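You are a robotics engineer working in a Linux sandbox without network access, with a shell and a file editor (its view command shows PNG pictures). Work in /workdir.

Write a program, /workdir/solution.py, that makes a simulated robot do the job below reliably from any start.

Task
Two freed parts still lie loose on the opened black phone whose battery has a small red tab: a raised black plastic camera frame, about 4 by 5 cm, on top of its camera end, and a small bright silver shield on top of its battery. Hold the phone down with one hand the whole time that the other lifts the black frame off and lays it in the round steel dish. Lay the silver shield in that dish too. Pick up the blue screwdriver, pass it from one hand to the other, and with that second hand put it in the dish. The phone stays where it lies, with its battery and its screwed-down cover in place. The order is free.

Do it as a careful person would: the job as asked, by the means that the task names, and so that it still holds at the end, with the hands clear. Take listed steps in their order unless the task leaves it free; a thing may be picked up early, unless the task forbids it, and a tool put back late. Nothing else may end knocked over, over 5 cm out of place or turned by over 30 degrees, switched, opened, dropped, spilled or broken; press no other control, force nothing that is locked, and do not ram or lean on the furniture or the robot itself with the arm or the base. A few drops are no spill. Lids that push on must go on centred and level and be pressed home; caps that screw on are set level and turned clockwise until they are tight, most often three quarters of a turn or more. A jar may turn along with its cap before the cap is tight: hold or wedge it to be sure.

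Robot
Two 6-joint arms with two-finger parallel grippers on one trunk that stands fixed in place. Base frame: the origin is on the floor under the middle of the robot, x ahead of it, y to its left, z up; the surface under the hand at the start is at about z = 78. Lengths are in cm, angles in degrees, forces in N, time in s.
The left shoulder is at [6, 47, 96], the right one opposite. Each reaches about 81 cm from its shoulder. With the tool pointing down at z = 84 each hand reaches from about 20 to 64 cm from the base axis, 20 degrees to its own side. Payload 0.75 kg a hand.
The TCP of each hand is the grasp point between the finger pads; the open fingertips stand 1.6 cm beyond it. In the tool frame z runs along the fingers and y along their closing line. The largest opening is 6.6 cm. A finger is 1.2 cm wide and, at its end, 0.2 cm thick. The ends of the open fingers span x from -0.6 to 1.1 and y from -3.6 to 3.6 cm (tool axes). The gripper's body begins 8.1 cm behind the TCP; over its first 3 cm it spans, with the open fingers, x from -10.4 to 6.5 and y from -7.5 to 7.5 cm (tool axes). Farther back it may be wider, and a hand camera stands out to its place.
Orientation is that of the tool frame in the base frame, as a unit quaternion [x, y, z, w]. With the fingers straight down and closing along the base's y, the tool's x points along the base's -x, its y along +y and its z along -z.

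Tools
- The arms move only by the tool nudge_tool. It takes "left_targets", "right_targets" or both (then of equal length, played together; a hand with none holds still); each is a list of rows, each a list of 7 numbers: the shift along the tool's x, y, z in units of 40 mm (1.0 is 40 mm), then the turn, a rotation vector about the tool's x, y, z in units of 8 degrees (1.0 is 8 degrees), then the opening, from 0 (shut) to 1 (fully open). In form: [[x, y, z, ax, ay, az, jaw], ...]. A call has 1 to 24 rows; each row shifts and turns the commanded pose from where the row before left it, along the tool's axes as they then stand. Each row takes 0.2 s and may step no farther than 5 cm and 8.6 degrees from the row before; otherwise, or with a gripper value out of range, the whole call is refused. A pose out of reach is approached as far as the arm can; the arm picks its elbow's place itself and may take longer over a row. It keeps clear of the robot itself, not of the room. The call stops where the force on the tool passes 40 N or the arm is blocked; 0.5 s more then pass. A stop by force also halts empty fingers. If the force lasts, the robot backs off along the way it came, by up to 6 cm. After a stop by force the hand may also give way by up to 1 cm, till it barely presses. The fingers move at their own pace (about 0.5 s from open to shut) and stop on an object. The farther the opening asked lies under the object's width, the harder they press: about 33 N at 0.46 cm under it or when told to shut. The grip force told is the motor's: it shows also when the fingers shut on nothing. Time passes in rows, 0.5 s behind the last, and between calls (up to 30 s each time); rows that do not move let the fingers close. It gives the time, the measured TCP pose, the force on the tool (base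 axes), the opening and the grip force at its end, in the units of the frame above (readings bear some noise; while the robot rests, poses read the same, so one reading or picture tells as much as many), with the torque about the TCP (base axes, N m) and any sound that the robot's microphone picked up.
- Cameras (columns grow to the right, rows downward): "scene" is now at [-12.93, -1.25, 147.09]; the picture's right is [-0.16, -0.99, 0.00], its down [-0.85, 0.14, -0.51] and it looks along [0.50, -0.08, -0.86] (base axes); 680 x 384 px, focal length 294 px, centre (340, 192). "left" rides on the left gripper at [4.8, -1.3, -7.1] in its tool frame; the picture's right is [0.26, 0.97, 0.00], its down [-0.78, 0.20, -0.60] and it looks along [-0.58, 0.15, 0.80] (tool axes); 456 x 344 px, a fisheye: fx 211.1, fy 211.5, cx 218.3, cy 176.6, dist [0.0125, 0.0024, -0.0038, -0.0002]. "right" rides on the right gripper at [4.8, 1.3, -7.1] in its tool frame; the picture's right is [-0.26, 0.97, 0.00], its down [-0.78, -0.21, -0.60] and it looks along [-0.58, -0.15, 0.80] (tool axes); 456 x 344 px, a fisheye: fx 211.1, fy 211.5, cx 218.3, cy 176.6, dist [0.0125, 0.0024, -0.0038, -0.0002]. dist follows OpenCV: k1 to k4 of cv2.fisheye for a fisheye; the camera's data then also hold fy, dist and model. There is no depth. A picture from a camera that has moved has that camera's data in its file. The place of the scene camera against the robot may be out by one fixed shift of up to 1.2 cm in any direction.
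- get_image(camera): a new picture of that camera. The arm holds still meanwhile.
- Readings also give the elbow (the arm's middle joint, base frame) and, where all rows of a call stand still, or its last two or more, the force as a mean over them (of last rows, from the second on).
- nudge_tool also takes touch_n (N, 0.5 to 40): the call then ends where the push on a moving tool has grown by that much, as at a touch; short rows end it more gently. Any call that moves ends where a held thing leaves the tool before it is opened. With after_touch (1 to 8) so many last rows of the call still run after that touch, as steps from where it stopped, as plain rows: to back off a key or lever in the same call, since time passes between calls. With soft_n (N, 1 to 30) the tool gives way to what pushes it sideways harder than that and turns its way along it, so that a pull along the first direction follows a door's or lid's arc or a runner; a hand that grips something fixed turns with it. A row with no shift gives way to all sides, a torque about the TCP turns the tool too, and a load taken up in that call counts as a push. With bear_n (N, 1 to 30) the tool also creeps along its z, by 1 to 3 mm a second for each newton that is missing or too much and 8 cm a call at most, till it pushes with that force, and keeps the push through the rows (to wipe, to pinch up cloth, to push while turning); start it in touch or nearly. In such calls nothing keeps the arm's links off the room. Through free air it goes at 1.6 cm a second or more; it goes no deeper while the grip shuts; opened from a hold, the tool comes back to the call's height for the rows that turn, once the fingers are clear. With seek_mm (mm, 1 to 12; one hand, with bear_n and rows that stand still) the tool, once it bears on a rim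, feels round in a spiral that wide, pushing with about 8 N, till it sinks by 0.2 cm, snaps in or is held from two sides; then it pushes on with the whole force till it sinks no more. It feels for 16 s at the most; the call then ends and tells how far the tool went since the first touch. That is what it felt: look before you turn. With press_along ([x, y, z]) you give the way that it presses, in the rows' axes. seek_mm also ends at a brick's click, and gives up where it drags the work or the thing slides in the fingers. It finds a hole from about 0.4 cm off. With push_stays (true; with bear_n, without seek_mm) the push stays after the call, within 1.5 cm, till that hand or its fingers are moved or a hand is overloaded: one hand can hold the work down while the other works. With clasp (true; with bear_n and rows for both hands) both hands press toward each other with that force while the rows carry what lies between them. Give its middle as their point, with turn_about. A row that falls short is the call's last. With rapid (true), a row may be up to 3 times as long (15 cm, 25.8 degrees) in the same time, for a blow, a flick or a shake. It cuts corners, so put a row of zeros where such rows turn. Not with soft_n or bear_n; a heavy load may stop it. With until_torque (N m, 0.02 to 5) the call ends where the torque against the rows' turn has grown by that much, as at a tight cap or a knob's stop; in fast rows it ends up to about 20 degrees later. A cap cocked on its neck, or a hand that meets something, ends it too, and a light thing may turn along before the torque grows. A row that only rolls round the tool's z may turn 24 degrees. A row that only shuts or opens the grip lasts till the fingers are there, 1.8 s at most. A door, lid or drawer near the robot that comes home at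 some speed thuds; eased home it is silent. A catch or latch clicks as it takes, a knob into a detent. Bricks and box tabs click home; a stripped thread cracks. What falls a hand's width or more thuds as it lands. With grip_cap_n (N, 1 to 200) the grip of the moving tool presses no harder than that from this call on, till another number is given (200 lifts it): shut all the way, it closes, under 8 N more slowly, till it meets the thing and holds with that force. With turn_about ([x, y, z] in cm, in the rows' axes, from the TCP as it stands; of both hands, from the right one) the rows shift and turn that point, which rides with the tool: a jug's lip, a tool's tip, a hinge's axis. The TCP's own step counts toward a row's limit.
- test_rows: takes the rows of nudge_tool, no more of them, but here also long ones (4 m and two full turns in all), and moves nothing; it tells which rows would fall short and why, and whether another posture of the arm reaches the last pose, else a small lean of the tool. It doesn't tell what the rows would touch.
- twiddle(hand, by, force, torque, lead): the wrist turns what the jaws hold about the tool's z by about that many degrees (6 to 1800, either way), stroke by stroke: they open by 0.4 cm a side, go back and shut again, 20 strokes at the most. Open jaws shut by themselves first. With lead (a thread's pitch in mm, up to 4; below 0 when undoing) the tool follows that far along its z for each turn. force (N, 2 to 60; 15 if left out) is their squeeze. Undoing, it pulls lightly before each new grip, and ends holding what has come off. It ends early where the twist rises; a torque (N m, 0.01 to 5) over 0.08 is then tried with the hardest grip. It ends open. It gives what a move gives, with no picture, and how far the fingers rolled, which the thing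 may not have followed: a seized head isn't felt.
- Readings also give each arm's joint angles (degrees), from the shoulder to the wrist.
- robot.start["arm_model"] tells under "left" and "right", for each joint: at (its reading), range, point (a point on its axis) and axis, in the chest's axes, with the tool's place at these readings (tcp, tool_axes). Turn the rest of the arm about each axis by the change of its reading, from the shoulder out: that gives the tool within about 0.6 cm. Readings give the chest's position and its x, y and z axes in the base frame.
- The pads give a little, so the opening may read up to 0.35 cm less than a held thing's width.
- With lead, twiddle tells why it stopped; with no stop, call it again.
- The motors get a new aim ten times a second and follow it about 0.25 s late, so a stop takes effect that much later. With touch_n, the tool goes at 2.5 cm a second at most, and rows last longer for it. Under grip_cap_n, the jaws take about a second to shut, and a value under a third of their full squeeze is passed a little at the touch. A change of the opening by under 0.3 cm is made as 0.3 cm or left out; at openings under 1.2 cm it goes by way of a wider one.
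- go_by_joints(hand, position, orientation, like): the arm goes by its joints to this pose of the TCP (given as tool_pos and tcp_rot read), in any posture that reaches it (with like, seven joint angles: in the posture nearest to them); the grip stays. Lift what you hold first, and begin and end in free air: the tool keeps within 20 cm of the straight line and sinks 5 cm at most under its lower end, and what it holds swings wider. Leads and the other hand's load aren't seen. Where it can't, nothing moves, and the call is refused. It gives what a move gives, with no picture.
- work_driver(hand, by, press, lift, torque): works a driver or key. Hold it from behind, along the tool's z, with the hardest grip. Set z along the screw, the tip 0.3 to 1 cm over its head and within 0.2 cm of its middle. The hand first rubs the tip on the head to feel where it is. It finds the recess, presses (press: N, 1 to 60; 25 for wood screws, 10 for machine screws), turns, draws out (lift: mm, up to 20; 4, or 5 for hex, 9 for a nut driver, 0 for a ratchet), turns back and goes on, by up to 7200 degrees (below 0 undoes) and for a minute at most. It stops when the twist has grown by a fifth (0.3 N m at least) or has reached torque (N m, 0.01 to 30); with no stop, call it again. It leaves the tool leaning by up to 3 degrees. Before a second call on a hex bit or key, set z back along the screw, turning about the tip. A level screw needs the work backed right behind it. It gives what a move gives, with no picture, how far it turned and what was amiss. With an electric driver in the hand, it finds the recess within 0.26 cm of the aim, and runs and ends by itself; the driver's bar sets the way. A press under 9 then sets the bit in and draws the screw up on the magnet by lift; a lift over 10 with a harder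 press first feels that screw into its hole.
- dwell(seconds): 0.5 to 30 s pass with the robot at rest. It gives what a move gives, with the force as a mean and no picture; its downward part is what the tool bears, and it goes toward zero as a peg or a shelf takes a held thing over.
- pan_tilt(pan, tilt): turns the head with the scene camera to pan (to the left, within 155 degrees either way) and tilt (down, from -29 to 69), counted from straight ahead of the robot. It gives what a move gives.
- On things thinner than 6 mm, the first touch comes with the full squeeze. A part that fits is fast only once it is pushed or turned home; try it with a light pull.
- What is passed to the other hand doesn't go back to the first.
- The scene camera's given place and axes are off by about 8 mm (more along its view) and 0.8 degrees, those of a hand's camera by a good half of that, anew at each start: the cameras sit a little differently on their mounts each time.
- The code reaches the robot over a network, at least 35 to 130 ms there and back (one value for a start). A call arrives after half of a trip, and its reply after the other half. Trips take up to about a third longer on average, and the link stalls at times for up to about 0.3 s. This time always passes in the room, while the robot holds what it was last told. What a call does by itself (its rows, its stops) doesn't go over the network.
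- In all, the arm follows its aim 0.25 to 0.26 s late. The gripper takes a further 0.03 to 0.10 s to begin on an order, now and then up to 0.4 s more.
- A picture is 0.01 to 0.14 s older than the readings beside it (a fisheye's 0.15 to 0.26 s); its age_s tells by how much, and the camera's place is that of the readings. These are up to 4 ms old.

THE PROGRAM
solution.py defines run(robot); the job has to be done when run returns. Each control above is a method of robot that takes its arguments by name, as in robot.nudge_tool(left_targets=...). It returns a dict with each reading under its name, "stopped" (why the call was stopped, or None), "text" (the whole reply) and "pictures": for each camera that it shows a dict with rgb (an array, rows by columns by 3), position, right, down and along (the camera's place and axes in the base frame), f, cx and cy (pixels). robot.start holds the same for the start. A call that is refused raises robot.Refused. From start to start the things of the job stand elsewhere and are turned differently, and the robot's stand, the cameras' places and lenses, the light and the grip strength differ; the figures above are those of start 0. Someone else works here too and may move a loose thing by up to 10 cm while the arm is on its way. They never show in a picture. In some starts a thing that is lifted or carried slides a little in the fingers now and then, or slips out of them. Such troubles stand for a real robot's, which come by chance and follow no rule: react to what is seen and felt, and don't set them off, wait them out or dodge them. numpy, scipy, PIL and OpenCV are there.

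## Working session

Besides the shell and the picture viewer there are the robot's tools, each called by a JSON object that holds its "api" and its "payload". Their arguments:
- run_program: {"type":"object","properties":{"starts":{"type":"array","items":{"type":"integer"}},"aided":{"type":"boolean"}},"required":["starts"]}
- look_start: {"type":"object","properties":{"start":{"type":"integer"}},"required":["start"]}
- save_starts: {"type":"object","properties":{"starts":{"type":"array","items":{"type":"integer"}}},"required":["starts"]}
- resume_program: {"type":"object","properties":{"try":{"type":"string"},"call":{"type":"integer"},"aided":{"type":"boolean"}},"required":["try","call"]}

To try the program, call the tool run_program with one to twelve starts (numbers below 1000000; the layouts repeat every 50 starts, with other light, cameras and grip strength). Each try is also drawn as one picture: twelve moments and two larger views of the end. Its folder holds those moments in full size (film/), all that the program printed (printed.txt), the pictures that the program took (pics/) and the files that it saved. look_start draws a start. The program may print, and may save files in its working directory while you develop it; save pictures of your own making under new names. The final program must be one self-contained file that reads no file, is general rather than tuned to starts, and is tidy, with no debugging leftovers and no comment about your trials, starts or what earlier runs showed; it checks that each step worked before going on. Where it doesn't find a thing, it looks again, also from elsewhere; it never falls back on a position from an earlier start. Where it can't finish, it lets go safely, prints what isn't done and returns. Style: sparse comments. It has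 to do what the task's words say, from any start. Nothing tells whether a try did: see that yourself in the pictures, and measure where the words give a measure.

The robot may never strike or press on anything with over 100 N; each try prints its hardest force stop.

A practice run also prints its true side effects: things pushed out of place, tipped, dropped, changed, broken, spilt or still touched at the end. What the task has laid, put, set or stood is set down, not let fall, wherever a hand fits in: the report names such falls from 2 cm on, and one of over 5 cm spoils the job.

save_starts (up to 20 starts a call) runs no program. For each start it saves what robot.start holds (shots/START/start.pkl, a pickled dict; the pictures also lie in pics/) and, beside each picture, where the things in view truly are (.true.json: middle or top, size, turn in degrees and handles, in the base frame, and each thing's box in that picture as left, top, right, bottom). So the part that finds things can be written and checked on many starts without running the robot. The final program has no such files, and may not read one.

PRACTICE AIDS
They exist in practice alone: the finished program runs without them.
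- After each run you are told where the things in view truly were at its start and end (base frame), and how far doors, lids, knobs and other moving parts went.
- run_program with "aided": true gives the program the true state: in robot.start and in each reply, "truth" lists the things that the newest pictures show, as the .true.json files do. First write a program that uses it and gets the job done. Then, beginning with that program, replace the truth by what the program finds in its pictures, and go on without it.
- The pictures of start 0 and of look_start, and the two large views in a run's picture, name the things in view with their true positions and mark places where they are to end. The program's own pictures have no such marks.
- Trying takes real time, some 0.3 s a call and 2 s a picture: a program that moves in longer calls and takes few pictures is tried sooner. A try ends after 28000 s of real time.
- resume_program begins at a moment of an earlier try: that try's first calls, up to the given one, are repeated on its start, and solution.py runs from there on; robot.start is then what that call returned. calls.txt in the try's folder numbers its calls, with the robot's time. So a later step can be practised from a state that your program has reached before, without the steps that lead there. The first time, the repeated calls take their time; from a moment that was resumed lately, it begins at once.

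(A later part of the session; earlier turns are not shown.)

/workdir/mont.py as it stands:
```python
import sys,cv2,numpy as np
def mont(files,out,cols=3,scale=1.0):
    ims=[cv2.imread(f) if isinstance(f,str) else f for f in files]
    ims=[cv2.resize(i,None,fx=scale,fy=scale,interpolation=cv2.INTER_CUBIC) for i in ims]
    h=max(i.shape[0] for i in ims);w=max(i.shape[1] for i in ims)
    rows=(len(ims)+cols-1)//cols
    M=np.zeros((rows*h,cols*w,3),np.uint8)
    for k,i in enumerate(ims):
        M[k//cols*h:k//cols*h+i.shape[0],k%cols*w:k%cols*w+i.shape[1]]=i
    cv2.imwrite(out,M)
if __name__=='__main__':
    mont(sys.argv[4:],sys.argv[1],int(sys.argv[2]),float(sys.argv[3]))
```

View /workdir/v/a.png

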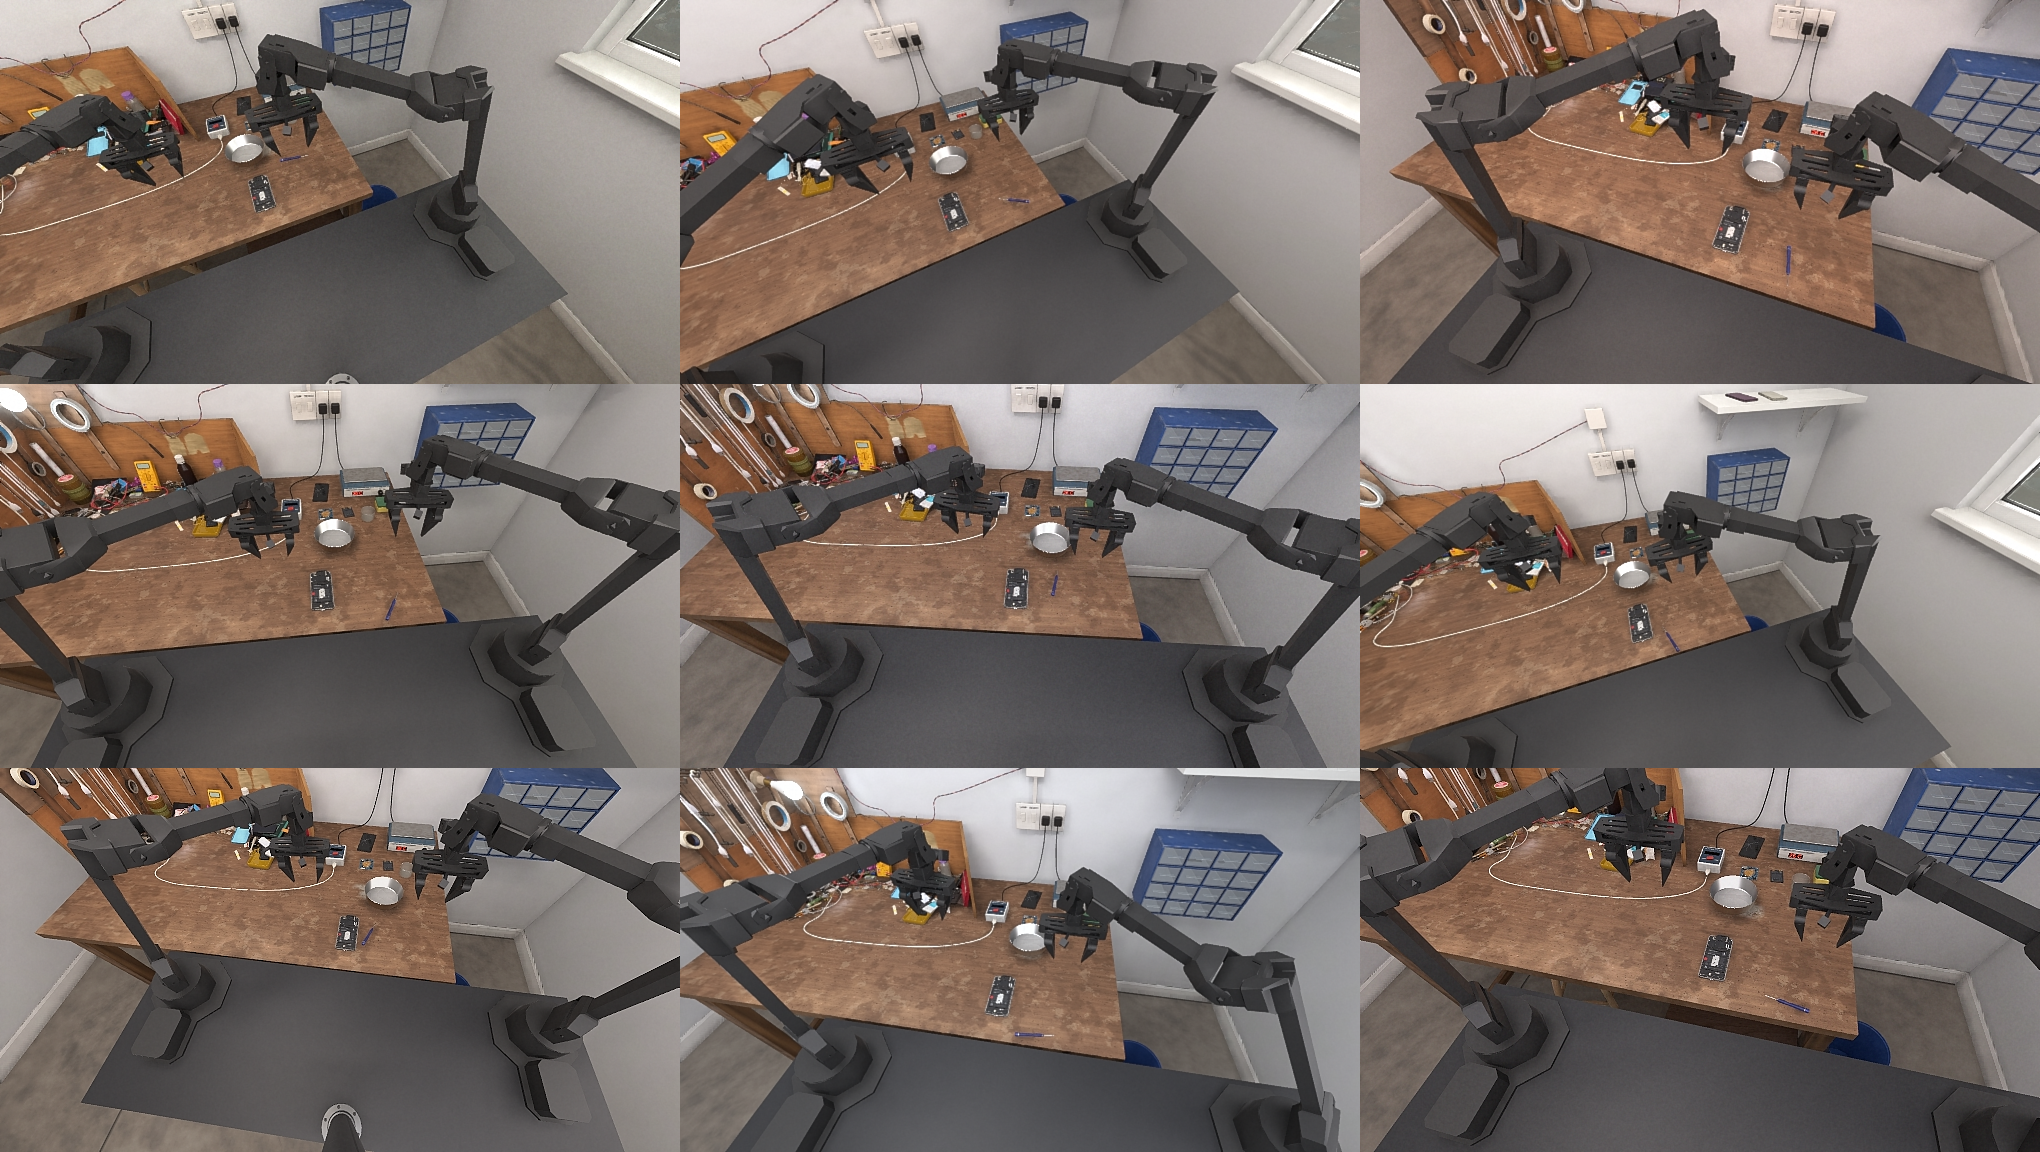

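View /workdir/v/b.png

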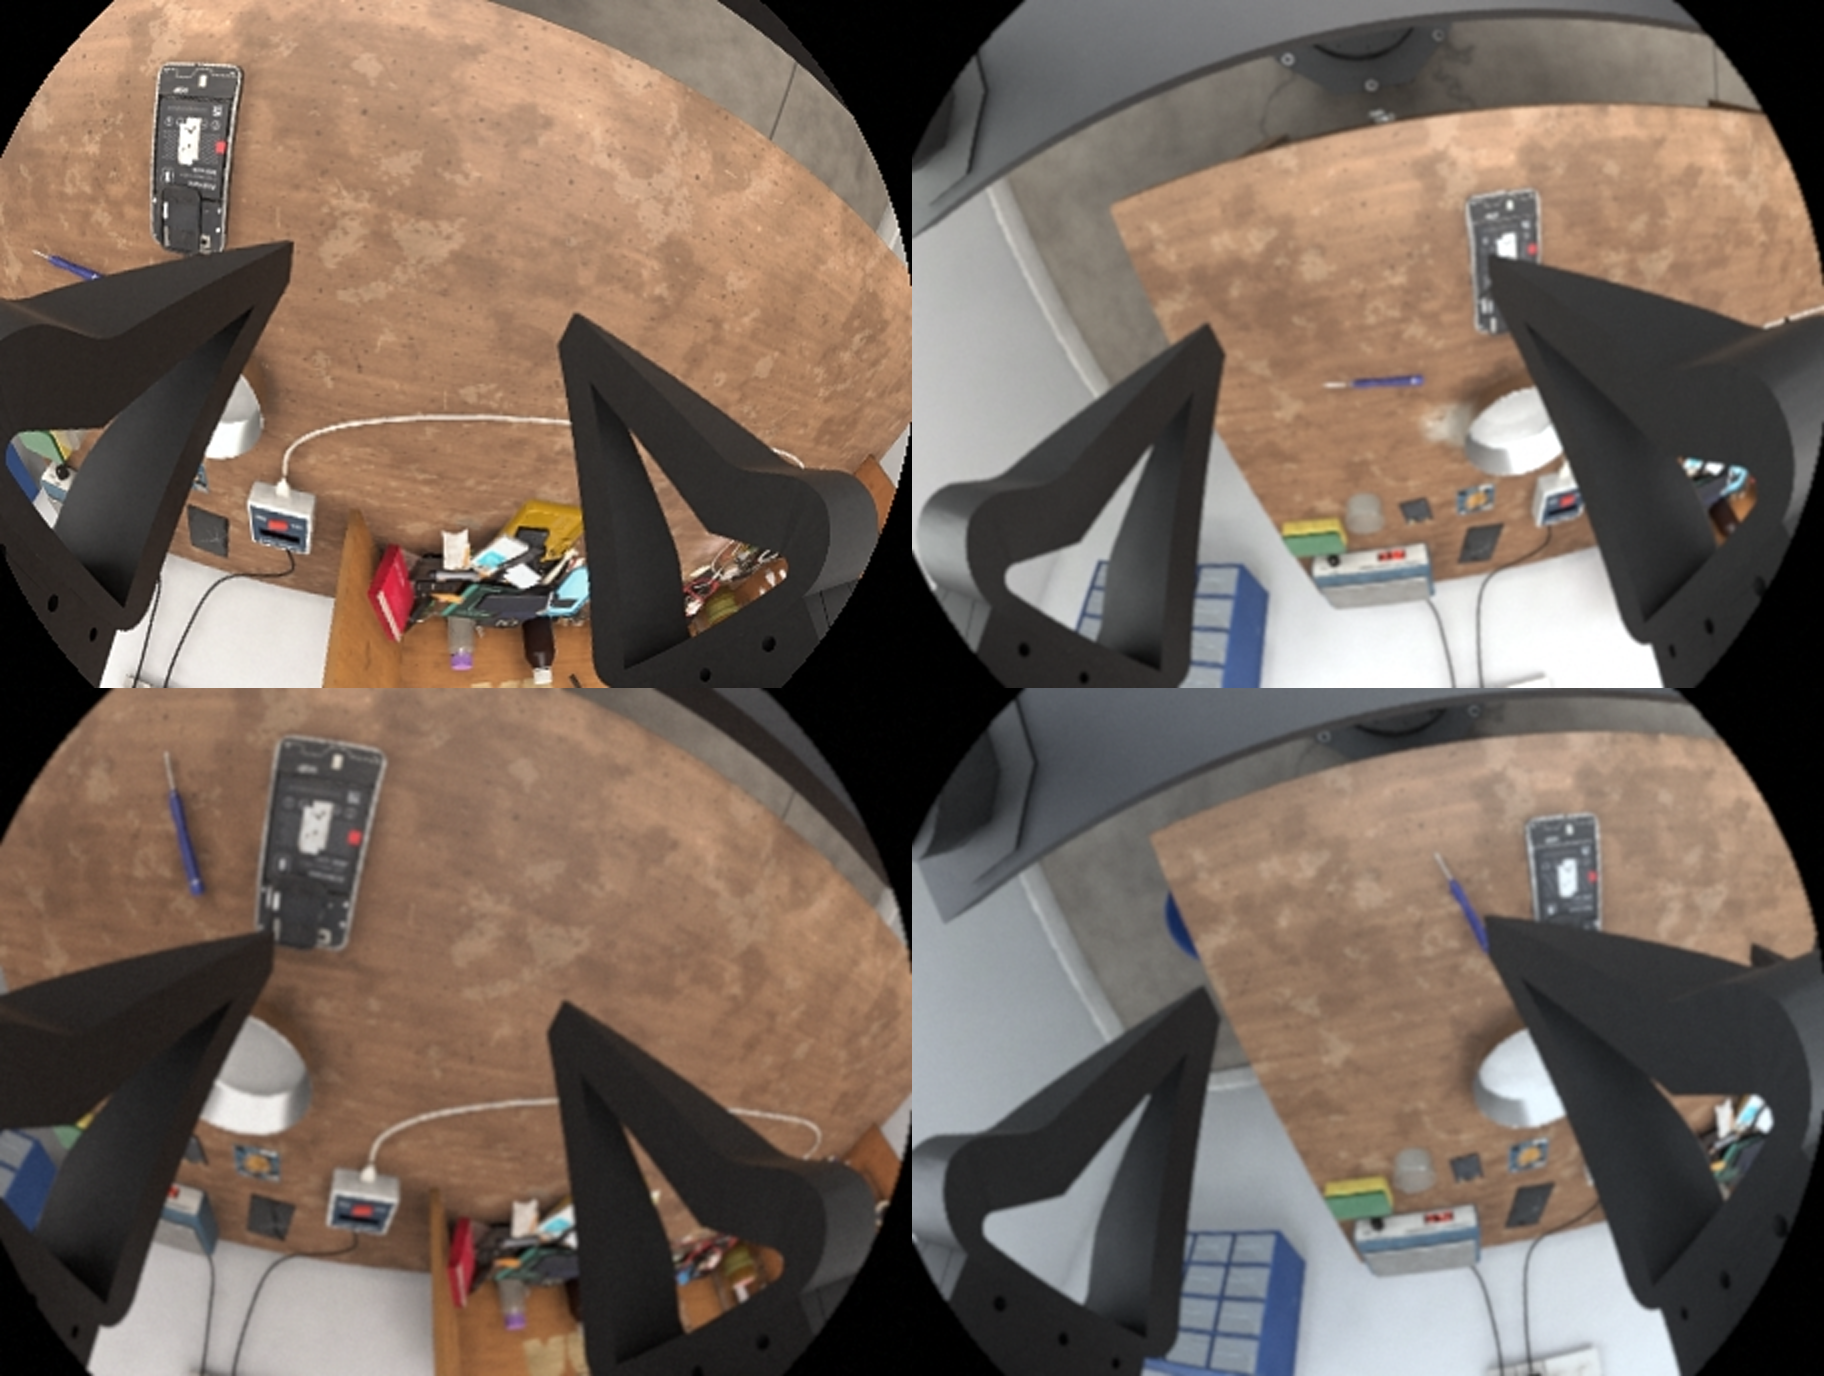

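```bash
cd /workdir; mkdir -p dev; cat > dev/lib0.py <<'E'
import numpy as np, cv2, pickle, time
from scipy.spatial.transform import Rotation as Rot
np.set_printoptions(precision=2, suppress=True, linewidth=200)
DOWN = np.diag([-1.0, 1.0, -1.0])
def rz(d): return Rot.from_euler('z', d, degrees=True).as_matrix()
def ry(d): return Rot.from_euler('y', d, degrees=True).as_matrix()
def rx(d): return Rot.from_euler('x', d, degrees=True).as_matrix()
def pose(r, h): return np.array(r[h+'_tool_pos'], float), Rot.from_quat(r[h+'_tcp_rot']).as_matrix()
def rows_to(p0, R0, p1, R1, jaw, step=3.0, turn=7.0, n=None):
    w = Rot.from_matrix(R0.T @ R1).as_rotvec(degrees=True)
    if n is None:
        n = max(1, int(np.ceil(np.linalg.norm(p1-p0)/step)), int(np.ceil(np.linalg.norm(w)/turn)))
    rows = []; R = R0
    for i in range(n):
        rows.append([*(R.T @ (p1-p0)/n/4), *(w/n/8), jaw])
        R = R @ Rot.from_rotvec(w/n, degrees=True).as_matrix()
    return [[float(v) for v in r] for r in rows]
LOG = []
def keep(tag, r):
    LOG.append((tag, r))
def dump():
    pickle.dump(LOG, open('log.pkl', 'wb'))
E
cat > dev/e1.py <<'E'
def run(robot):
    r = robot.start
    keep('start', r)
    cmd = {h: pose(r, h) for h in ('left', 'right')}
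    def go(h, p, R, jaw, tag='', **k):
        nonlocal r
        p = np.array(p, float)
        rows = rows_to(*cmd[h], p, R, jaw)
        r = robot.nudge_tool(**{h+'_targets': rows}, **k)
        cmd[h] = (p, R)
        q, Q = pose(r, h)
        print(tag, h, 't', r['time'], 'cmd', p, 'err', q-p, 'rot err', Rot.from_matrix(Q @ R.T).as_rotvec(degrees=True), 'F', r[h+'_wrist_force'], 'w', r[h+'_grip_width'], r['stopped'], list(r['pictures']))
        keep(tag, r)
    go('right', [30, -25, 105], DOWN, 1, 'away')
    print(r['text']); print(r.keys())
    go('left', [36, 10, 98], DOWN, 1, 'a')
    for i in range(3): go('left', [36, 10, 98], DOWN, 1, 'still')
    go('left', [42, 10, 92], DOWN, 1, 'b')
    go('left', [42, 10, 87], DOWN, 1, 'c')
    go('left', [41, 10, 84], DOWN, 1, 'd')
    go('left', [35, 10, 84], DOWN, .5, 'e')
    go('left', [35, 10, 82.5], DOWN, .0, 'f')
    for i in range(4): go('left', [35, 10+.2*(i+1), 82.5], DOWN, .0, 'small')
    for i in range(4): go('left', [35, 10.8-.2*(i+1), 82.5], DOWN, .0, 'small')
    go('left', [35, 10, 78.5], DOWN, .0, 'touch', touch_n=3)
    print(r['text'])
    r = robot.dwell(seconds=1); print(r['text'])
    r = robot.get_image(camera='left'); print(r['text']); keep('img', r)
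    dump()
E
cat dev/lib0.py dev/e1.py > solution.py
```

```text
(no output)
```

{"api": "run_program", "payload": {"starts": [0], "aided": true}}

```text
start 0: the program ran to its end; ended at 20 s after 21 calls; force stops 0; side effects: none; picture: runs/003_start0/film.png
truly, at the start (base frame, cm): opened phone middle [36.0, 10.0, 78.4], turned -90.0 degrees; camera frame middle [40.9, 9.5, 78.9], turned -90.0 degrees; steel parts dish middle [53.9, 0.9, 80.1], turned -1.0 degrees; shield can middle [34.5, 10.0, 78.8], turned -90.0 degrees; blue screwdriver middle [36.1, -3.0, 78.5], turned 166.0 degrees; phone battery middle [35.1, 10.0, 78.5], turned -90.0 degrees; board cover middle [41.1, 10.0, 78.6], turned -90.0 degrees
truly, at the end (base frame, cm): opened phone middle [36.0, 10.0, 78.4], turned -90.0 degrees; camera frame middle [40.9, 9.5, 78.9], turned -90.0 degrees; steel parts dish middle [53.9, 0.9, 80.1], turned -1.0 degrees; shield can middle [34.5, 10.0, 78.8], turned -90.0 degrees; blue screwdriver middle [36.1, -3.0, 78.5], turned 166.0 degrees; phone battery middle [35.1, 10.0, 78.5], turned -90.0 degrees; board cover middle [41.1, 10.0, 78.6], turned -90.0 degrees; usb plug middle [71.1, 20.0, 79.1], turned -90.0 degrees; customer's board middle [75.0, 6.0, 78.1], turned -90.0 degrees; small plastic cup middle [70.5, -11.0, 80.0], turned -90.0 degrees; customer's battery middle [75.0, -3.5, 78.2], turned -84.0 degrees; bench charger middle [77.1, 20.0, 79.8], turned -90.0 degrees
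] err [-0.23  0.23 -0.86] rot err [1.03 0.69 0.11] F [0.0, 1.1, -5.7] w 0.0 None []
small left t 16.0 cmd [35.  10.4 82.5] err [-0.22  0.39 -0.79] rot err [0.92 0.69 0.11] F [-5.4, 8.2, -4.6] w 0.0 None []
small left t 16.8 cmd [35.  10.2 82.5] err [-0.16  0.4  -0.64] rot err [0.69 0.46 0.  ] F [-7.1, 9.0, -4.1] w 0.0 None []
small left t 17.6 cmd [35.  10.  82.5] err [-0.06  0.27 -0.35] rot err [0.46 0.34 0.  ] F [-7.7, 11.3, -2.1] w 0.0 None []
touch left t 18.8 cmd [35.  10.  78.5] err [-0.04  0.13  3.63] rot err [0.23 0.11 0.  ] F [-3.9, 6.1, -1.5] w 0.0 stopped in row 1 (left hand): the force on the tool changed by as much as was asked; the commanded pose now lies on the row's line, as far along as the tool got []
time: 18.8
left_tool_pos: [34.96, 10.13, 82.13]
left_tcp_rot: [0.0, 1.0, 0.002, -0.001]
left_wrist_force: [-3.9, 6.1, -1.5]
left_wrist_torque: [-0.34, -0.17, 0.02]
left_grip_width: 0.0
left_grasp_force: 26.0
left_joint angles: [51.9, 33.2, 0.0, 88.4, 0.0, 58.6, 51.8]
left_elbow: [19.2, 30.19, 117.8]
right_tool_pos: [30.0, -24.85, 104.58]
right_tcp_rot: [0.002, 1.0, -0.003, -0.007]
right_wrist_force: [-1.3, -0.5, -1.2]
right_wrist_torque: [0.29, -0.19, -0.03]
right_grip_width: 6.6
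right_grasp_force: 0.0
right_joint angles: [42.5, -5.6, 0.0, 99.2, 0.4, 87.2, 42.7]
right_elbow: [8.21, -45.0, 126.4]
left joints allow a turn about the tool's z of: [220.0, -120.0]
chest position: [0.0, -0.01, 96.0]
chest axes: [[1.0, 0.0, 0.0], [0.0, 1.0, 0.0], [0.0, 0.0, 1.0]]
head pan, tilt: [-9.2, 59.4]
stopped in row 1 (left hand): the force on the tool changed by as much as was asked; the commanded pose now lies on the row's line, as far along as the tool got
time: 20.3
left_tool_pos: [34.96, 10.12, 82.15]
left_tcp_rot: [0.0, 1.0, 0.002, -0.001]
left_wrist_force: [-7.0, 9.6, -0.2]
left_mean force: [-6.28, 8.62, -1.15]
left_wrist_torque: [-0.31, -0.17, 0.05]
left_grip_width: 0.0
left_grasp_force: 25.7
left_joint angles: [51.9, 33.2, 0.0, 88.3, 0.0, 58.7, 51.8]
left_elbow: [19.2, 30.19, 117.8]
right_tool_pos: [29.99, -24.85, 104.58]
right_tcp_rot: [0.002, 1.0, -0.003, -0.007]
right_wrist_force: [-0.8, -2.0, -0.8]
right_mean force: [-0.97, -1.27, -1.52]
right_wrist_torque: [0.27, -0.17, 0.02]
right_grip_width: 6.6
right_grasp_force: 0.1
right_joint angles: [42.5, -5.6, 0.0, 99.2, 0.4, 87.2, 42.7]
right_elbow: [8.21, -45.0, 126.4]
chest position: [0.0, -0.01, 96.0]
chest axes: [[1.0, 0.0, 0.0], [0.0, 1.0, 0.0], [0.0, 0.0, 1.0]]
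head pan, tilt: [-9.2, 59.4]
taken
```

```bash
cd /workdir; ls -R runs/003_start0 | head -40; grep -v '^\(left_\|right_\|chest\|head\)' runs/003_start0/printed.txt | cut -c1-260 | head -40; cat runs/003_start0/calls.txt | head -8
```

```text
runs/003_start0:
calls.txt
film
film.png
log.pkl
pics
printed.txt
solution.py

runs/003_start0/film:
00_0s.png
01_0s.png
02_6s.png
03_6s.png
04_6s.png
05_11s.png
06_11s.png
07_17s.png
08_17s.png
09_17s.png
10_20s.png
11_20s.png

runs/003_start0/pics:
000_left.json
000_left.png
000_right.json
000_right.png
000_scene.json
000_scene.png
024_left.json
024_left.png
away right t 1.8 cmd [ 30. -25. 105.] err [ 0.09  0.39 -0.41] rot err [-0.46  0.8  -0.11] F [9.6, 10.4, 6.0] w 6.6 None []
time: 1.8
right joints allow a turn about the tool's z of: [130.0, -210.0]
dict_keys(['stopped', 'text', 'time', 'left_tool_pos', 'left_tcp_rot', 'left_wrist_force', 'left_wrist_torque', 'left_grip_width', 'left_grasp_force', 'left_joint angles', 'left_elbow', 'right_tool_pos', 'right_tcp_rot', 'right_wrist_force', 'right_wrist_torqu
a left t 3.4 cmd [36. 10. 98.] err [-0.21  0.47  0.13] rot err [ 0.34  0.11 -0.34] F [-12.1, 15.7, -5.4] w 6.6 None []
still left t 4.2 cmd [36. 10. 98.] err [-0.17  0.35  0.06] rot err [ 0.34  0.   -0.34] F [-11.3, 15.5, -3.7] w 6.6 None []
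still left t 5.0 cmd [36. 10. 98.] err [-0.16  0.33  0.08] rot err [ 0.23  0.   -0.34] F [-10.1, 14.1, -2.9] w 6.6 None []
still left t 5.8 cmd [36. 10. 98.] err [-0.15  0.31  0.09] rot err [ 0.23  0.   -0.34] F [-10.5, 14.1, -2.7] w 6.6 None []
b left t 7.0 cmd [42. 10. 92.] err [-0.54  0.14  0.04] rot err [ 0.34  0.23 -0.11] F [-15.1, 14.3, -1.7] w 6.6 None []
c left t 7.9 cmd [42. 10. 87.] err [ 0.03 -0.29  0.66] rot err [-0.34 -0.46 -0.11] F [4.3, -4.7, 5.3] w 6.6 None []
d left t 8.9 cmd [41. 10. 84.] err [ 0.25 -0.12  0.6 ] rot err [-0.34 -0.34 -0.23] F [4.4, -3.9, 4.9] w 6.6 None []
e left t 9.9 cmd [35. 10. 84.] err [ 0.11  0.19 -1.17] rot err [ 1.15  1.03 -0.11] F [12.1, -15.8, -4.1] w 3.3 None []
f left t 11.2 cmd [35.  10.  82.5] err [ 0.12 -0.01 -0.01] rot err [0.23 0.23 0.  ] F [8.0, -9.0, 1.4] w 0.0 None []
small left t 12.0 cmd [35.  10.2 82.5] err [ 0.01 -0.06 -0.24] rot err [0.46 0.34 0.  ] F [7.8, -10.7, 0.0] w 0.0 None []
small left t 12.8 cmd [35.  10.4 82.5] err [-0.05 -0.11 -0.4 ] rot err [0.46 0.46 0.  ] F [9.1, -12.7, -0.8] w 0.0 None []
small left t 13.6 cmd [35.  10.6 82.5] err [-0.06 -0.09 -0.55] rot err [0.69 0.46 0.11] F [8.3, -12.3, -1.8] w 0.0 None []
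small left t 14.4 cmd [35.  10.8 82.5] err [-0.23  0.01 -0.86] rot err [1.03 0.69 0.11] F [10.7, -13.3, -3.1] w 0.0 None []
small left t 15.2 cmd [35.  10.6 82.5] err [-0.23  0.23 -0.86] rot err [1.03 0.69 0.11] F [0.0, 1.1, -5.7] w 0.0 None []
small left t 16.0 cmd [35.  10.4 82.5] err [-0.22  0.39 -0.79] rot err [0.92 0.69 0.11] F [-5.4, 8.2, -4.6] w 0.0 None []
small left t 16.8 cmd [35.  10.2 82.5] err [-0.16  0.4  -0.64] rot err [0.69 0.46 0.  ] F [-7.1, 9.0, -4.1] w 0.0 None []
small left t 17.6 cmd [35.  10.  82.5] err [-0.06  0.27 -0.35] rot err [0.46 0.34 0.  ] F [-7.7, 11.3, -2.1] w 0.0 None []
touch left t 18.8 cmd [35.  10.  78.5] err [-0.04  0.13  3.63] rot err [0.23 0.11 0.  ] F [-3.9, 6.1, -1.5] w 0.0 stopped in row 1 (left hand): the force on the tool changed by as much as was asked; the commanded pose now lies on the row's line, as far along a
time: 18.8
left joints allow a turn about the tool's z of: [220.0, -120.0]
stopped in row 1 (left hand): the force on the tool changed by as much as was asked; the commanded pose now lies on the row's line, as far along as the tool got
time: 20.3
taken
1 1.8 s nudge_tool
2 3.4 s nudge_tool
3 4.2 s nudge_tool
4 5.0 s nudge_tool
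5 5.8 s nudge_tool
6 7.0 s nudge_tool
7 7.9 s nudge_tool
8 8.9 s nudge_tool
```

View /workdir/runs/003_start0/film.png

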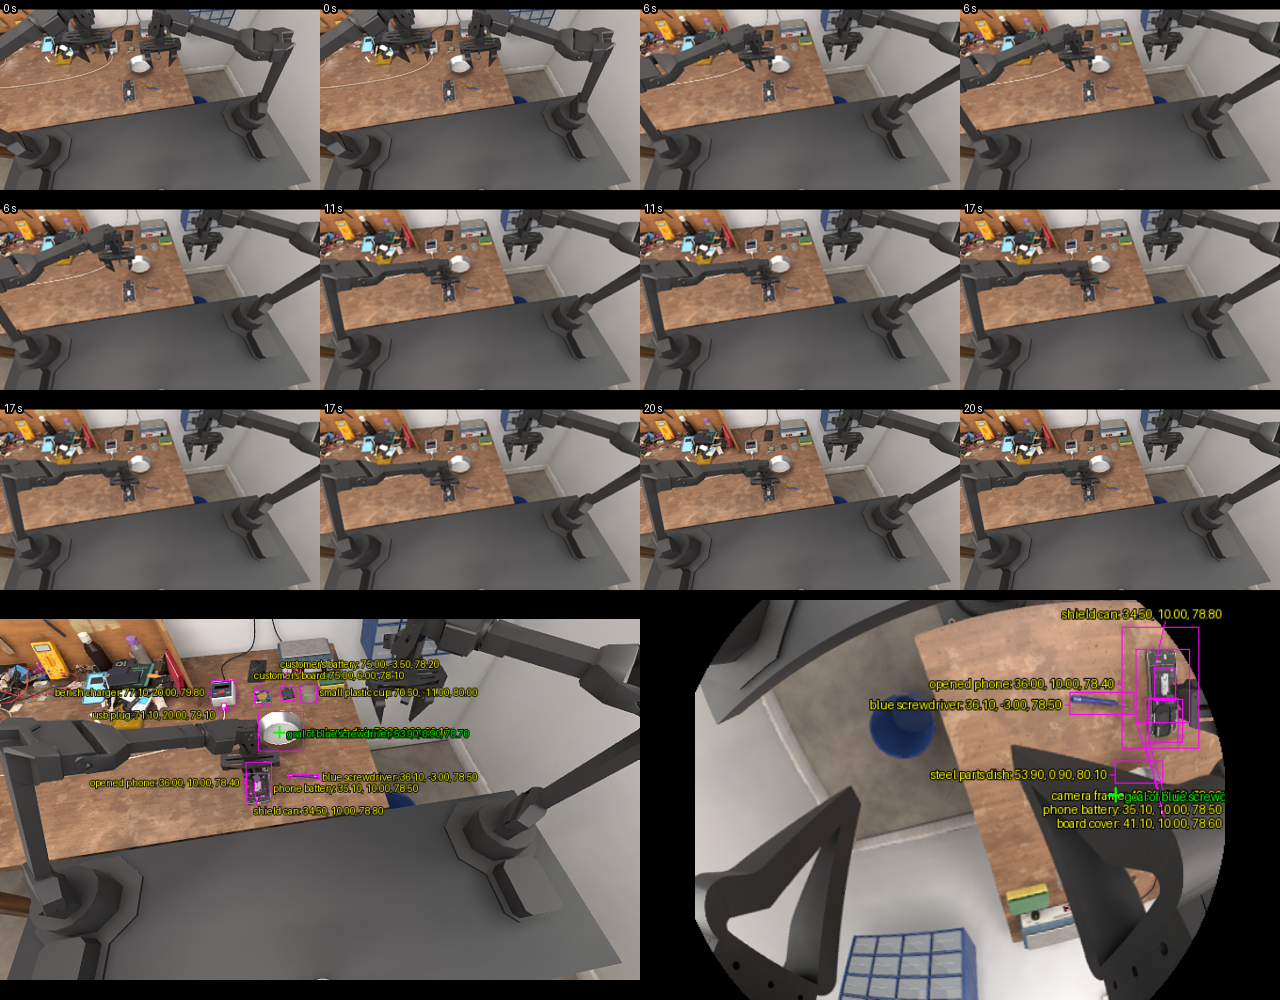

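```bash
cd /workdir; cat > dev/e2.py <<'E'
def run(robot):
    r = robot.start
    keep('start', r)
    cmd = {h: pose(r, h) for h in ('left', 'right')}
    def go(h, p, R, jaw, tag='', pic=False, **k):
        nonlocal r
        p = np.array(p, float)
        rows = rows_to(*cmd[h], p, R, jaw)
        r = robot.nudge_tool(**{h+'_targets': rows}, **k)
        cmd[h] = (p, R)
        if pic: r = robot.get_image(camera=h)
        r['cmd'] = dict(cmd); r['hand'] = h
        keep(tag, r)
    go('right', [30, -25, 105], DOWN, 1, 'away')
    go('left', [38, 10, 98], DOWN, 1, 'a', True)
    go('left', [42, 10, 92], DOWN, 1, 'b', True)
    go('left', [42, 10, 87], DOWN, 1, 'c', True)
    go('left', [41, 10, 83], DOWN, 1, 'd', True)
    go('left', [35, 10, 83], DOWN, .5, 'e', True)
    go('left', [35, 10, 82.5], DOWN, .0, 'f', True)
    go('left', [40, 10, 85], rz(90)@DOWN, 1, 'g', True)
    go('left', [36, 10, 88], ry(30)@DOWN, 1, 'h', True)
    go('left', [36, 10, 88], ry(-30)@DOWN, 1, 'i', True)
    go('left', [42, 5, 90], DOWN, 1, 'j', True)
    go('left', [52, 1, 92], DOWN, 1, 'k', True)
    go('left', [36, 20, 95], DOWN, 1, 'l')
    rng = np.random.default_rng(0)
    for h, c in (('left', np.array([38, 12, 90.])), ('right', np.array([36, -10, 90.]))):
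        p = c.copy(); R = DOWN
        go(h, p, R, 1, 'rand')
        for i in range(50):
            s = rng.choice([.1, .3, 1, 2])
            p = c + (p-c)*.8 + rng.normal(size=3)*s*[1,1,.5]
            R = Rot.from_rotvec(rng.normal(size=3)*s*2, degrees=True).as_matrix() @ Rot.from_rotvec(Rot.from_matrix(R@DOWN.T).as_rotvec()*.8).as_matrix() @ DOWN
            go(h, p, R, 1, 'rand')
        go(h, c*[1,2.5,1]+[0,0,10], DOWN, 1, 'away')
    dump()
E
cat dev/lib0.py dev/e2.py > solution.py
```

```text
(no output)
```

{"api": "run_program", "payload": {"starts": [0], "aided": true}}

```text
start 0: the program ran to its end; ended at 116 s after 128 calls; force stops 0; side effects: none; picture: runs/004_start0/film.png
truly, at the start (base frame, cm): opened phone middle [36.0, 10.0, 78.4], turned -90.0 degrees; camera frame middle [40.9, 9.5, 78.9], turned -90.0 degrees; steel parts dish middle [53.9, 0.9, 80.1], turned -1.0 degrees; shield can middle [34.5, 10.0, 78.8], turned -90.0 degrees; blue screwdriver middle [36.1, -3.0, 78.5], turned 166.0 degrees; phone battery middle [35.1, 10.0, 78.5], turned -90.0 degrees; board cover middle [41.1, 10.0, 78.6], turned -90.0 degrees
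truly, at the end (base frame, cm): opened phone middle [36.0, 10.0, 78.4], turned -90.0 degrees; camera frame middle [40.9, 9.5, 78.9], turned -90.0 degrees; steel parts dish middle [53.9, 0.9, 80.1], turned -1.0 degrees; shield can middle [34.5, 10.0, 78.8], turned -90.0 degrees; blue screwdriver middle [36.1, -3.0, 78.5], turned 166.0 degrees; phone battery middle [35.1, 10.0, 78.5], turned -90.0 degrees; board cover middle [41.1, 10.0, 78.6], turned -90.0 degrees; phone power button middle [37.2, 6.3, 78.4], slid to -0.0 (shut 0.0, open 0.1); small plastic cup middle [70.5, -11.0, 80.0], turned -90.0 degrees
truly, parts that move: charger switch turns from -9 (shut) to 9 (open) degrees: -9 at the start, -9 to -9 on the way, -9 at the end; phone power button slides from 0 (shut) to 1 (open) mm: -0 at the start, -0 to -0 on the way, -0 at the end
```

```bash
cd /workdir; ls runs/004_start0/pics/*.png; f=($(ls runs/004_start0/pics/*.png | grep -v 000_)); python3 mont.py v/a.png 2 2 ${f[@]:1:4};  python3 mont.py v/b.png 3 1.4 ${f[@]:5:6}
```

```text
runs/004_start0/pics/000_left.png
runs/004_start0/pics/000_right.png
runs/004_start0/pics/000_scene.png
runs/004_start0/pics/003_left.png
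runs/004_start0/pics/005_left.png
runs/004_start0/pics/008_left.png
runs/004_start0/pics/010_left.png
runs/004_start0/pics/012_left.png
runs/004_start0/pics/014_left.png
runs/004_start0/pics/017_left.png
runs/004_start0/pics/019_left.png
runs/004_start0/pics/022_left.png
runs/004_start0/pics/024_left.png
runs/004_start0/pics/026_left.png
```

View /workdir/v/a.png

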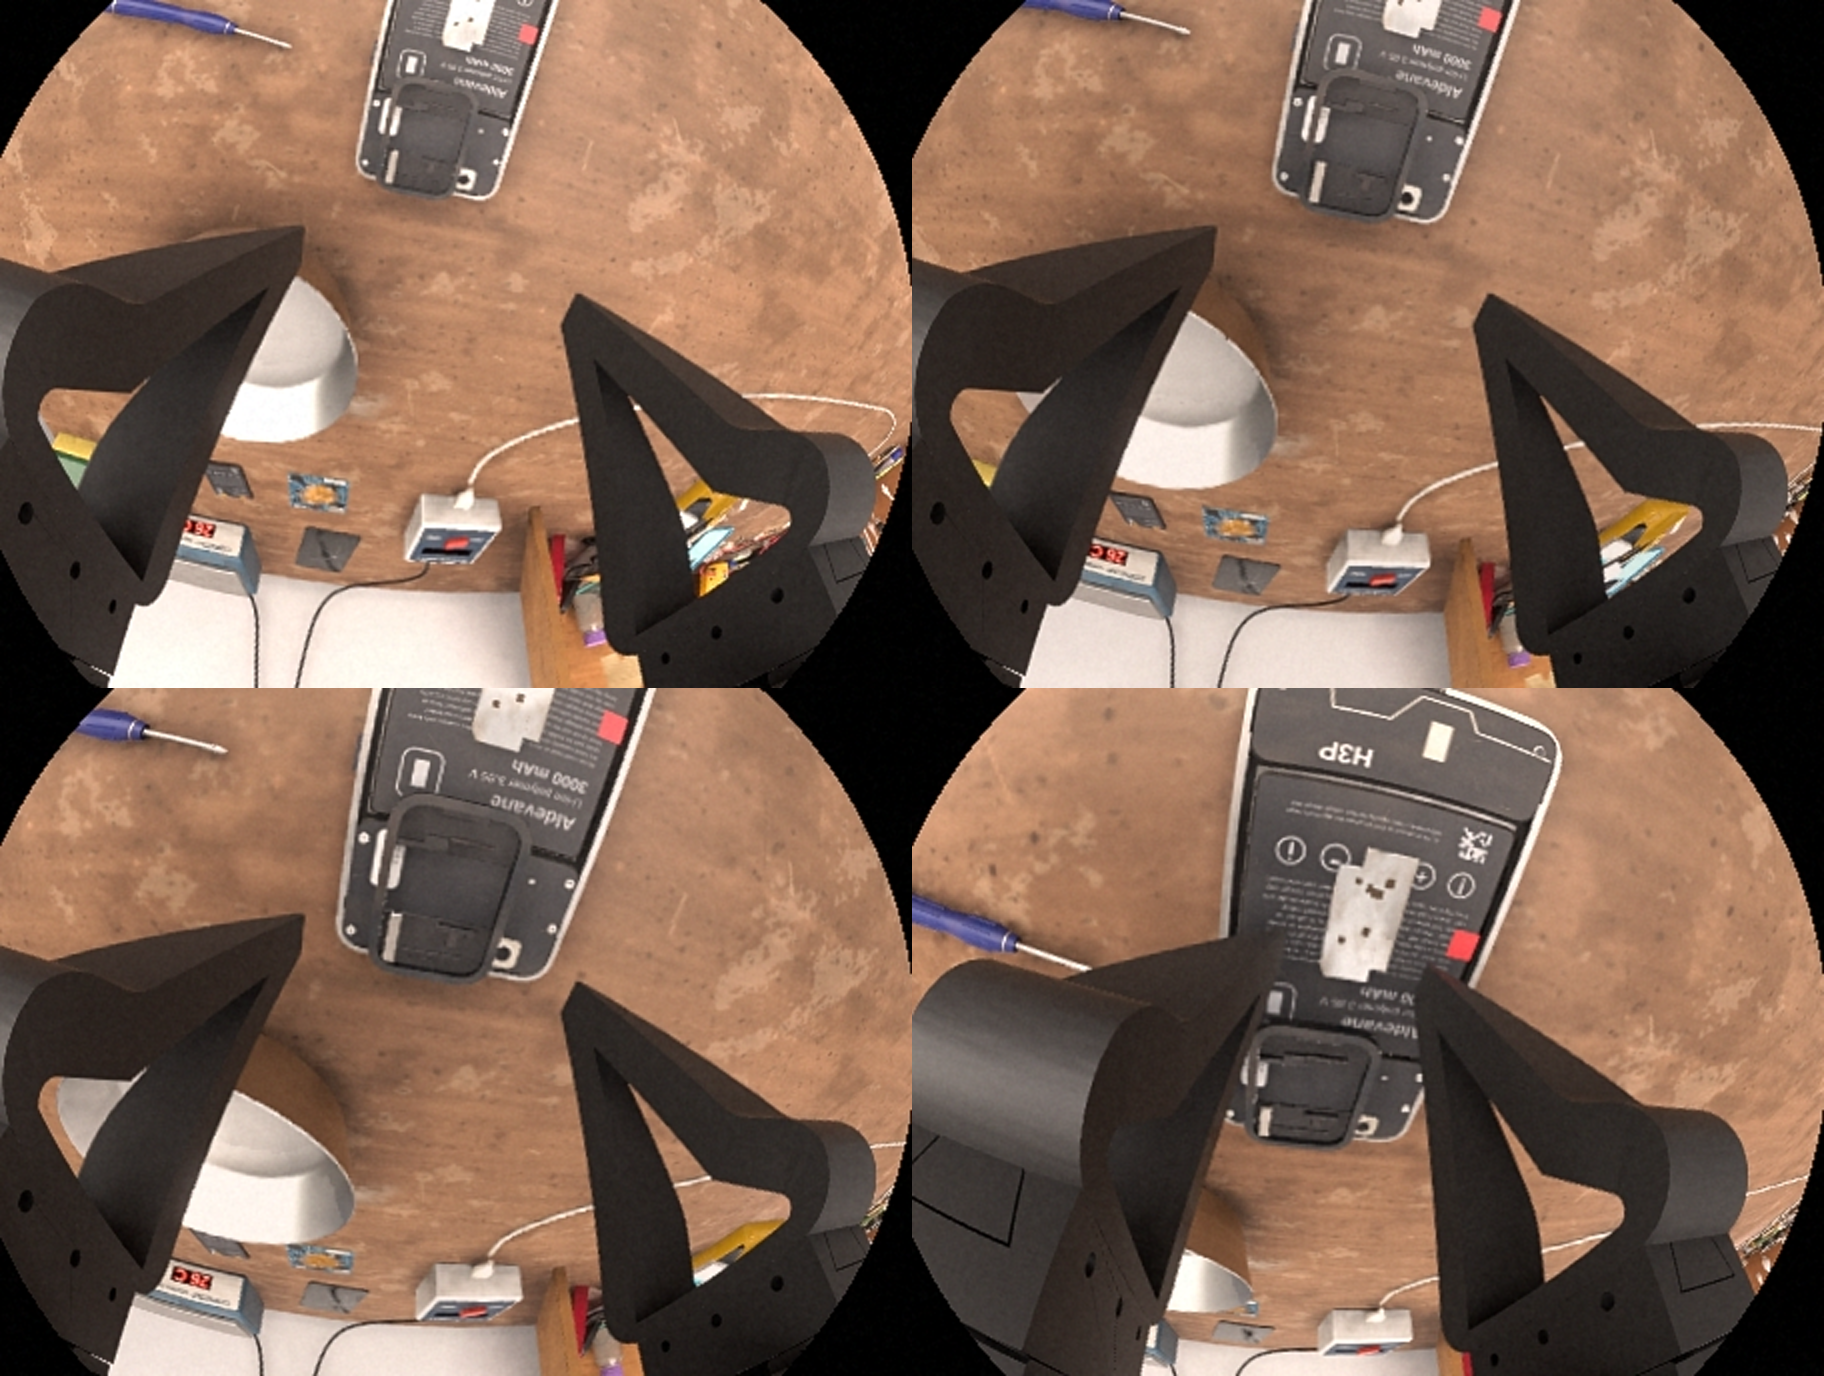

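View /workdir/v/b.png

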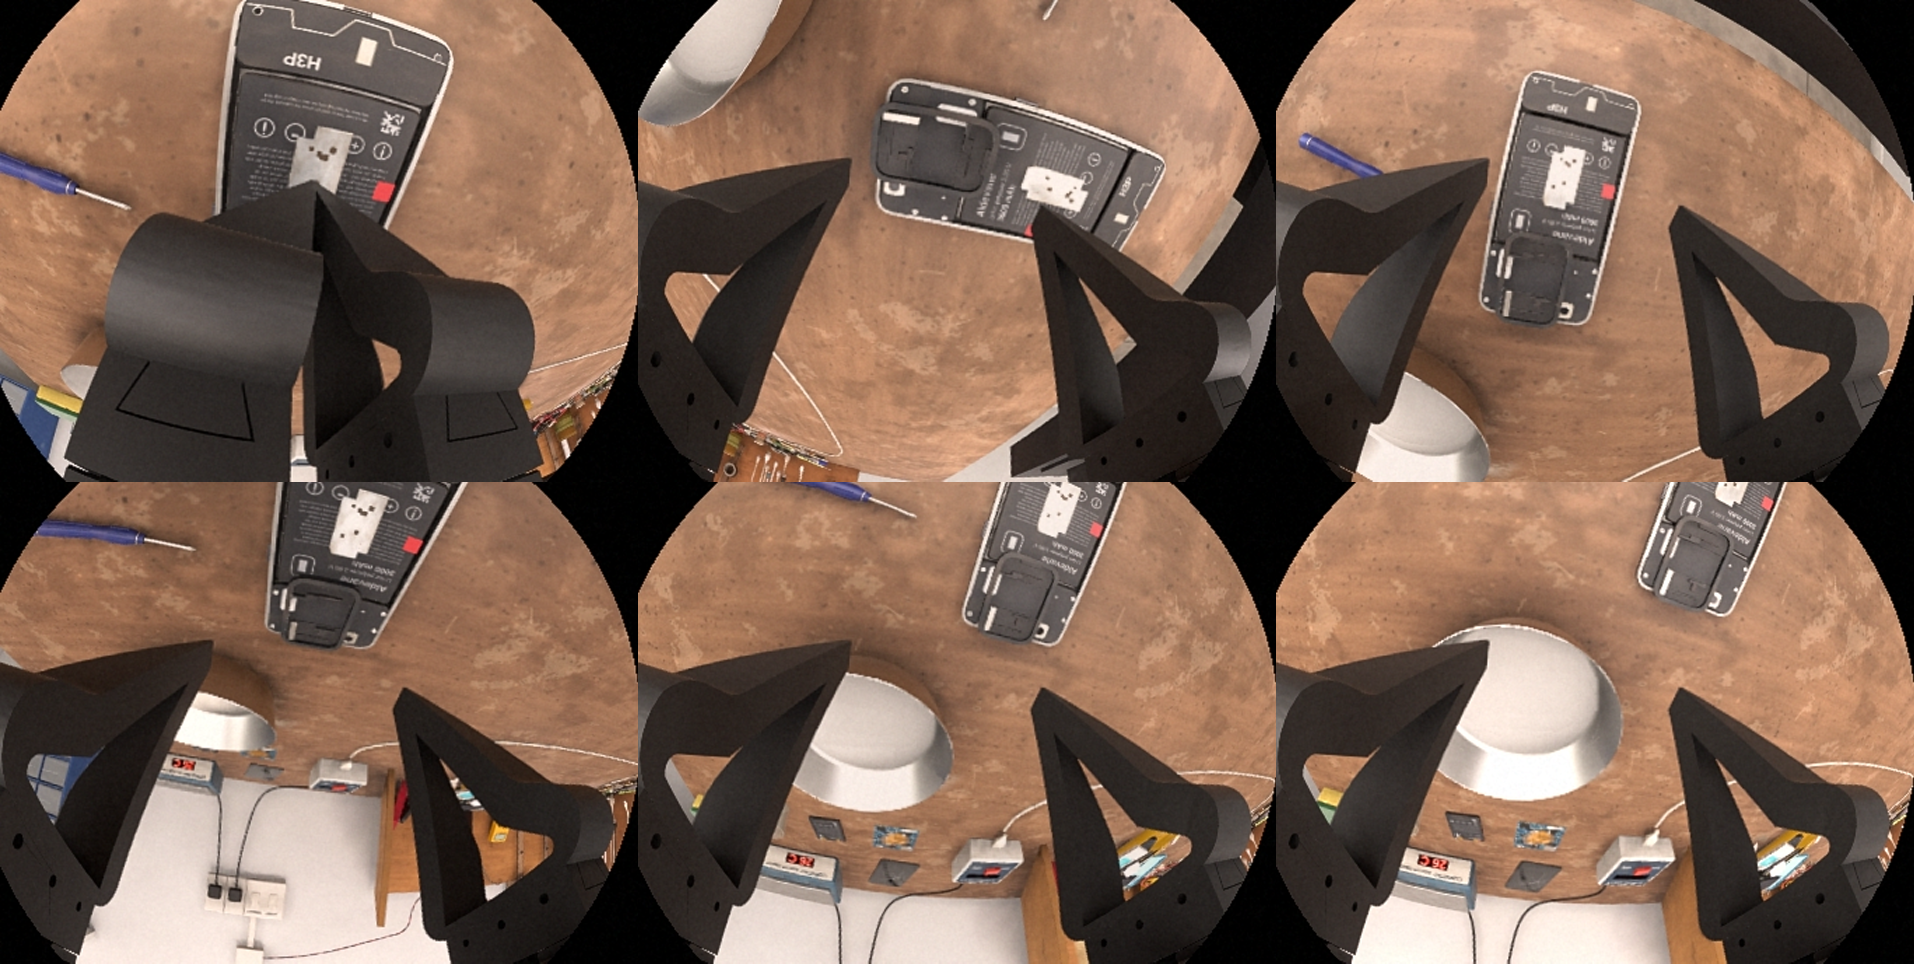

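```bash
cd /workdir; cat > dev/kin.py <<'E'
import numpy as np, pickle
from scipy.spatial.transform import Rotation as Rot
np.set_printoptions(precision=2, suppress=True, linewidth=200)
J=[0,1,3,4,5,6]
class Kin:
    def __init__(s,m,chest=(0,0,96.)):
        s.q0=np.array(m['at'])[J]; s.P=np.array(m['point'])[J]+chest; s.A=np.array(m['axis'])[J]
        s.A/=np.linalg.norm(s.A,axis=1)[:,None]
        s.t=np.array(m['tcp'])+chest; s.R=Rot.from_matrix(np.array(m['tool_axes']).T).as_matrix()
    def fk(s,q):
        R=np.eye(3);t=np.zeros(3);P=[];A=[]
        for p,a,d in zip(s.P,s.A,np.radians(q-s.q0)):
            P.append(R@p+t);A.append(R@a)
            Q=Rot.from_rotvec(a*d).as_matrix()
            t=t+R@(p-Q@p);R=R@Q
        p=R@s.t+t;A=np.array(A)
        return p,R@s.R,np.vstack([np.cross(A,p-np.array(P)).T,A.T])
    def ik(s,p,R,q):
        q=np.array(q,float)
        for i in range(30):
            a,B,Jm=s.fk(q)
            e=np.r_[p-a,Rot.from_matrix(R@B.T).as_rotvec()]
            q+=np.degrees(np.linalg.solve(Jm,e))
            if np.abs(e).max()<1e-6:break
        return q
def pose(r, h): return np.array(r[h+'_tool_pos'], float), Rot.from_quat(r[h+'_tcp_rot']).as_matrix()
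E
cat > dev/a1.py <<'E'
from kin import *
L=pickle.load(open('../runs/004_start0/log.pkl','rb'))
st=L[0][1]
import matplotlib; matplotlib.use('Agg'); import matplotlib.pyplot as plt
fig,ax=plt.subplots(4,6,figsize=(18,11))
for k,h in enumerate(('left','right')):
    K=Kin(st['arm_model'][h]); qp=None; D=[]
    for tag,r in L[1:]:
        if r['hand']!=h: continue
        qr=np.array(r[h+'_joint angles'])[J]
        p,R=pose(r,h); q=K.ik(p,R,qr)
        qc=K.ik(*r['cmd'][h],qr)
        a,B,Jm=K.fk(qr)
        Jm=Jm.copy();Jm[:3]/=100
        tau=Jm.T@np.r_[r[h+'_wrist_force'],r[h+'_wrist_torque']]
        if qp is not None: D.append((q-qp,qc-q,tau,a-p,q-qr))
        qp=q
    D0=[np.array(x) for x in zip(*D)]
    print(h,'fk err',np.abs(D0[3]).max(0),D0[4].std(0),D0[4].mean(0))
    for j in range(6):
        ax[2*k,j].plot(np.clip(D0[0][:,j],-5,5),D0[1][:,j],'.');ax[2*k,j].grid();ax[2*k,j].set_title(f'{h} {j} moved vs err')
        ax[2*k+1,j].plot(D0[1][:,j],D0[2][:,j],'.');ax[2*k+1,j].grid();ax[2*k+1,j].set_title('err vs tau')
plt.tight_layout();plt.savefig('../v/a.png',dpi=90)
E
cd dev; python3 a1.py
```

```text
Traceback (most recent call last):
  File "/workdir/dev/a1.py", line 4, in <module>
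    import matplotlib; matplotlib.use('Agg'); import matplotlib.pyplot as plt
    ^^^^^^^^^^^^^^^^^
ModuleNotFoundError: No module named 'matplotlib'
```

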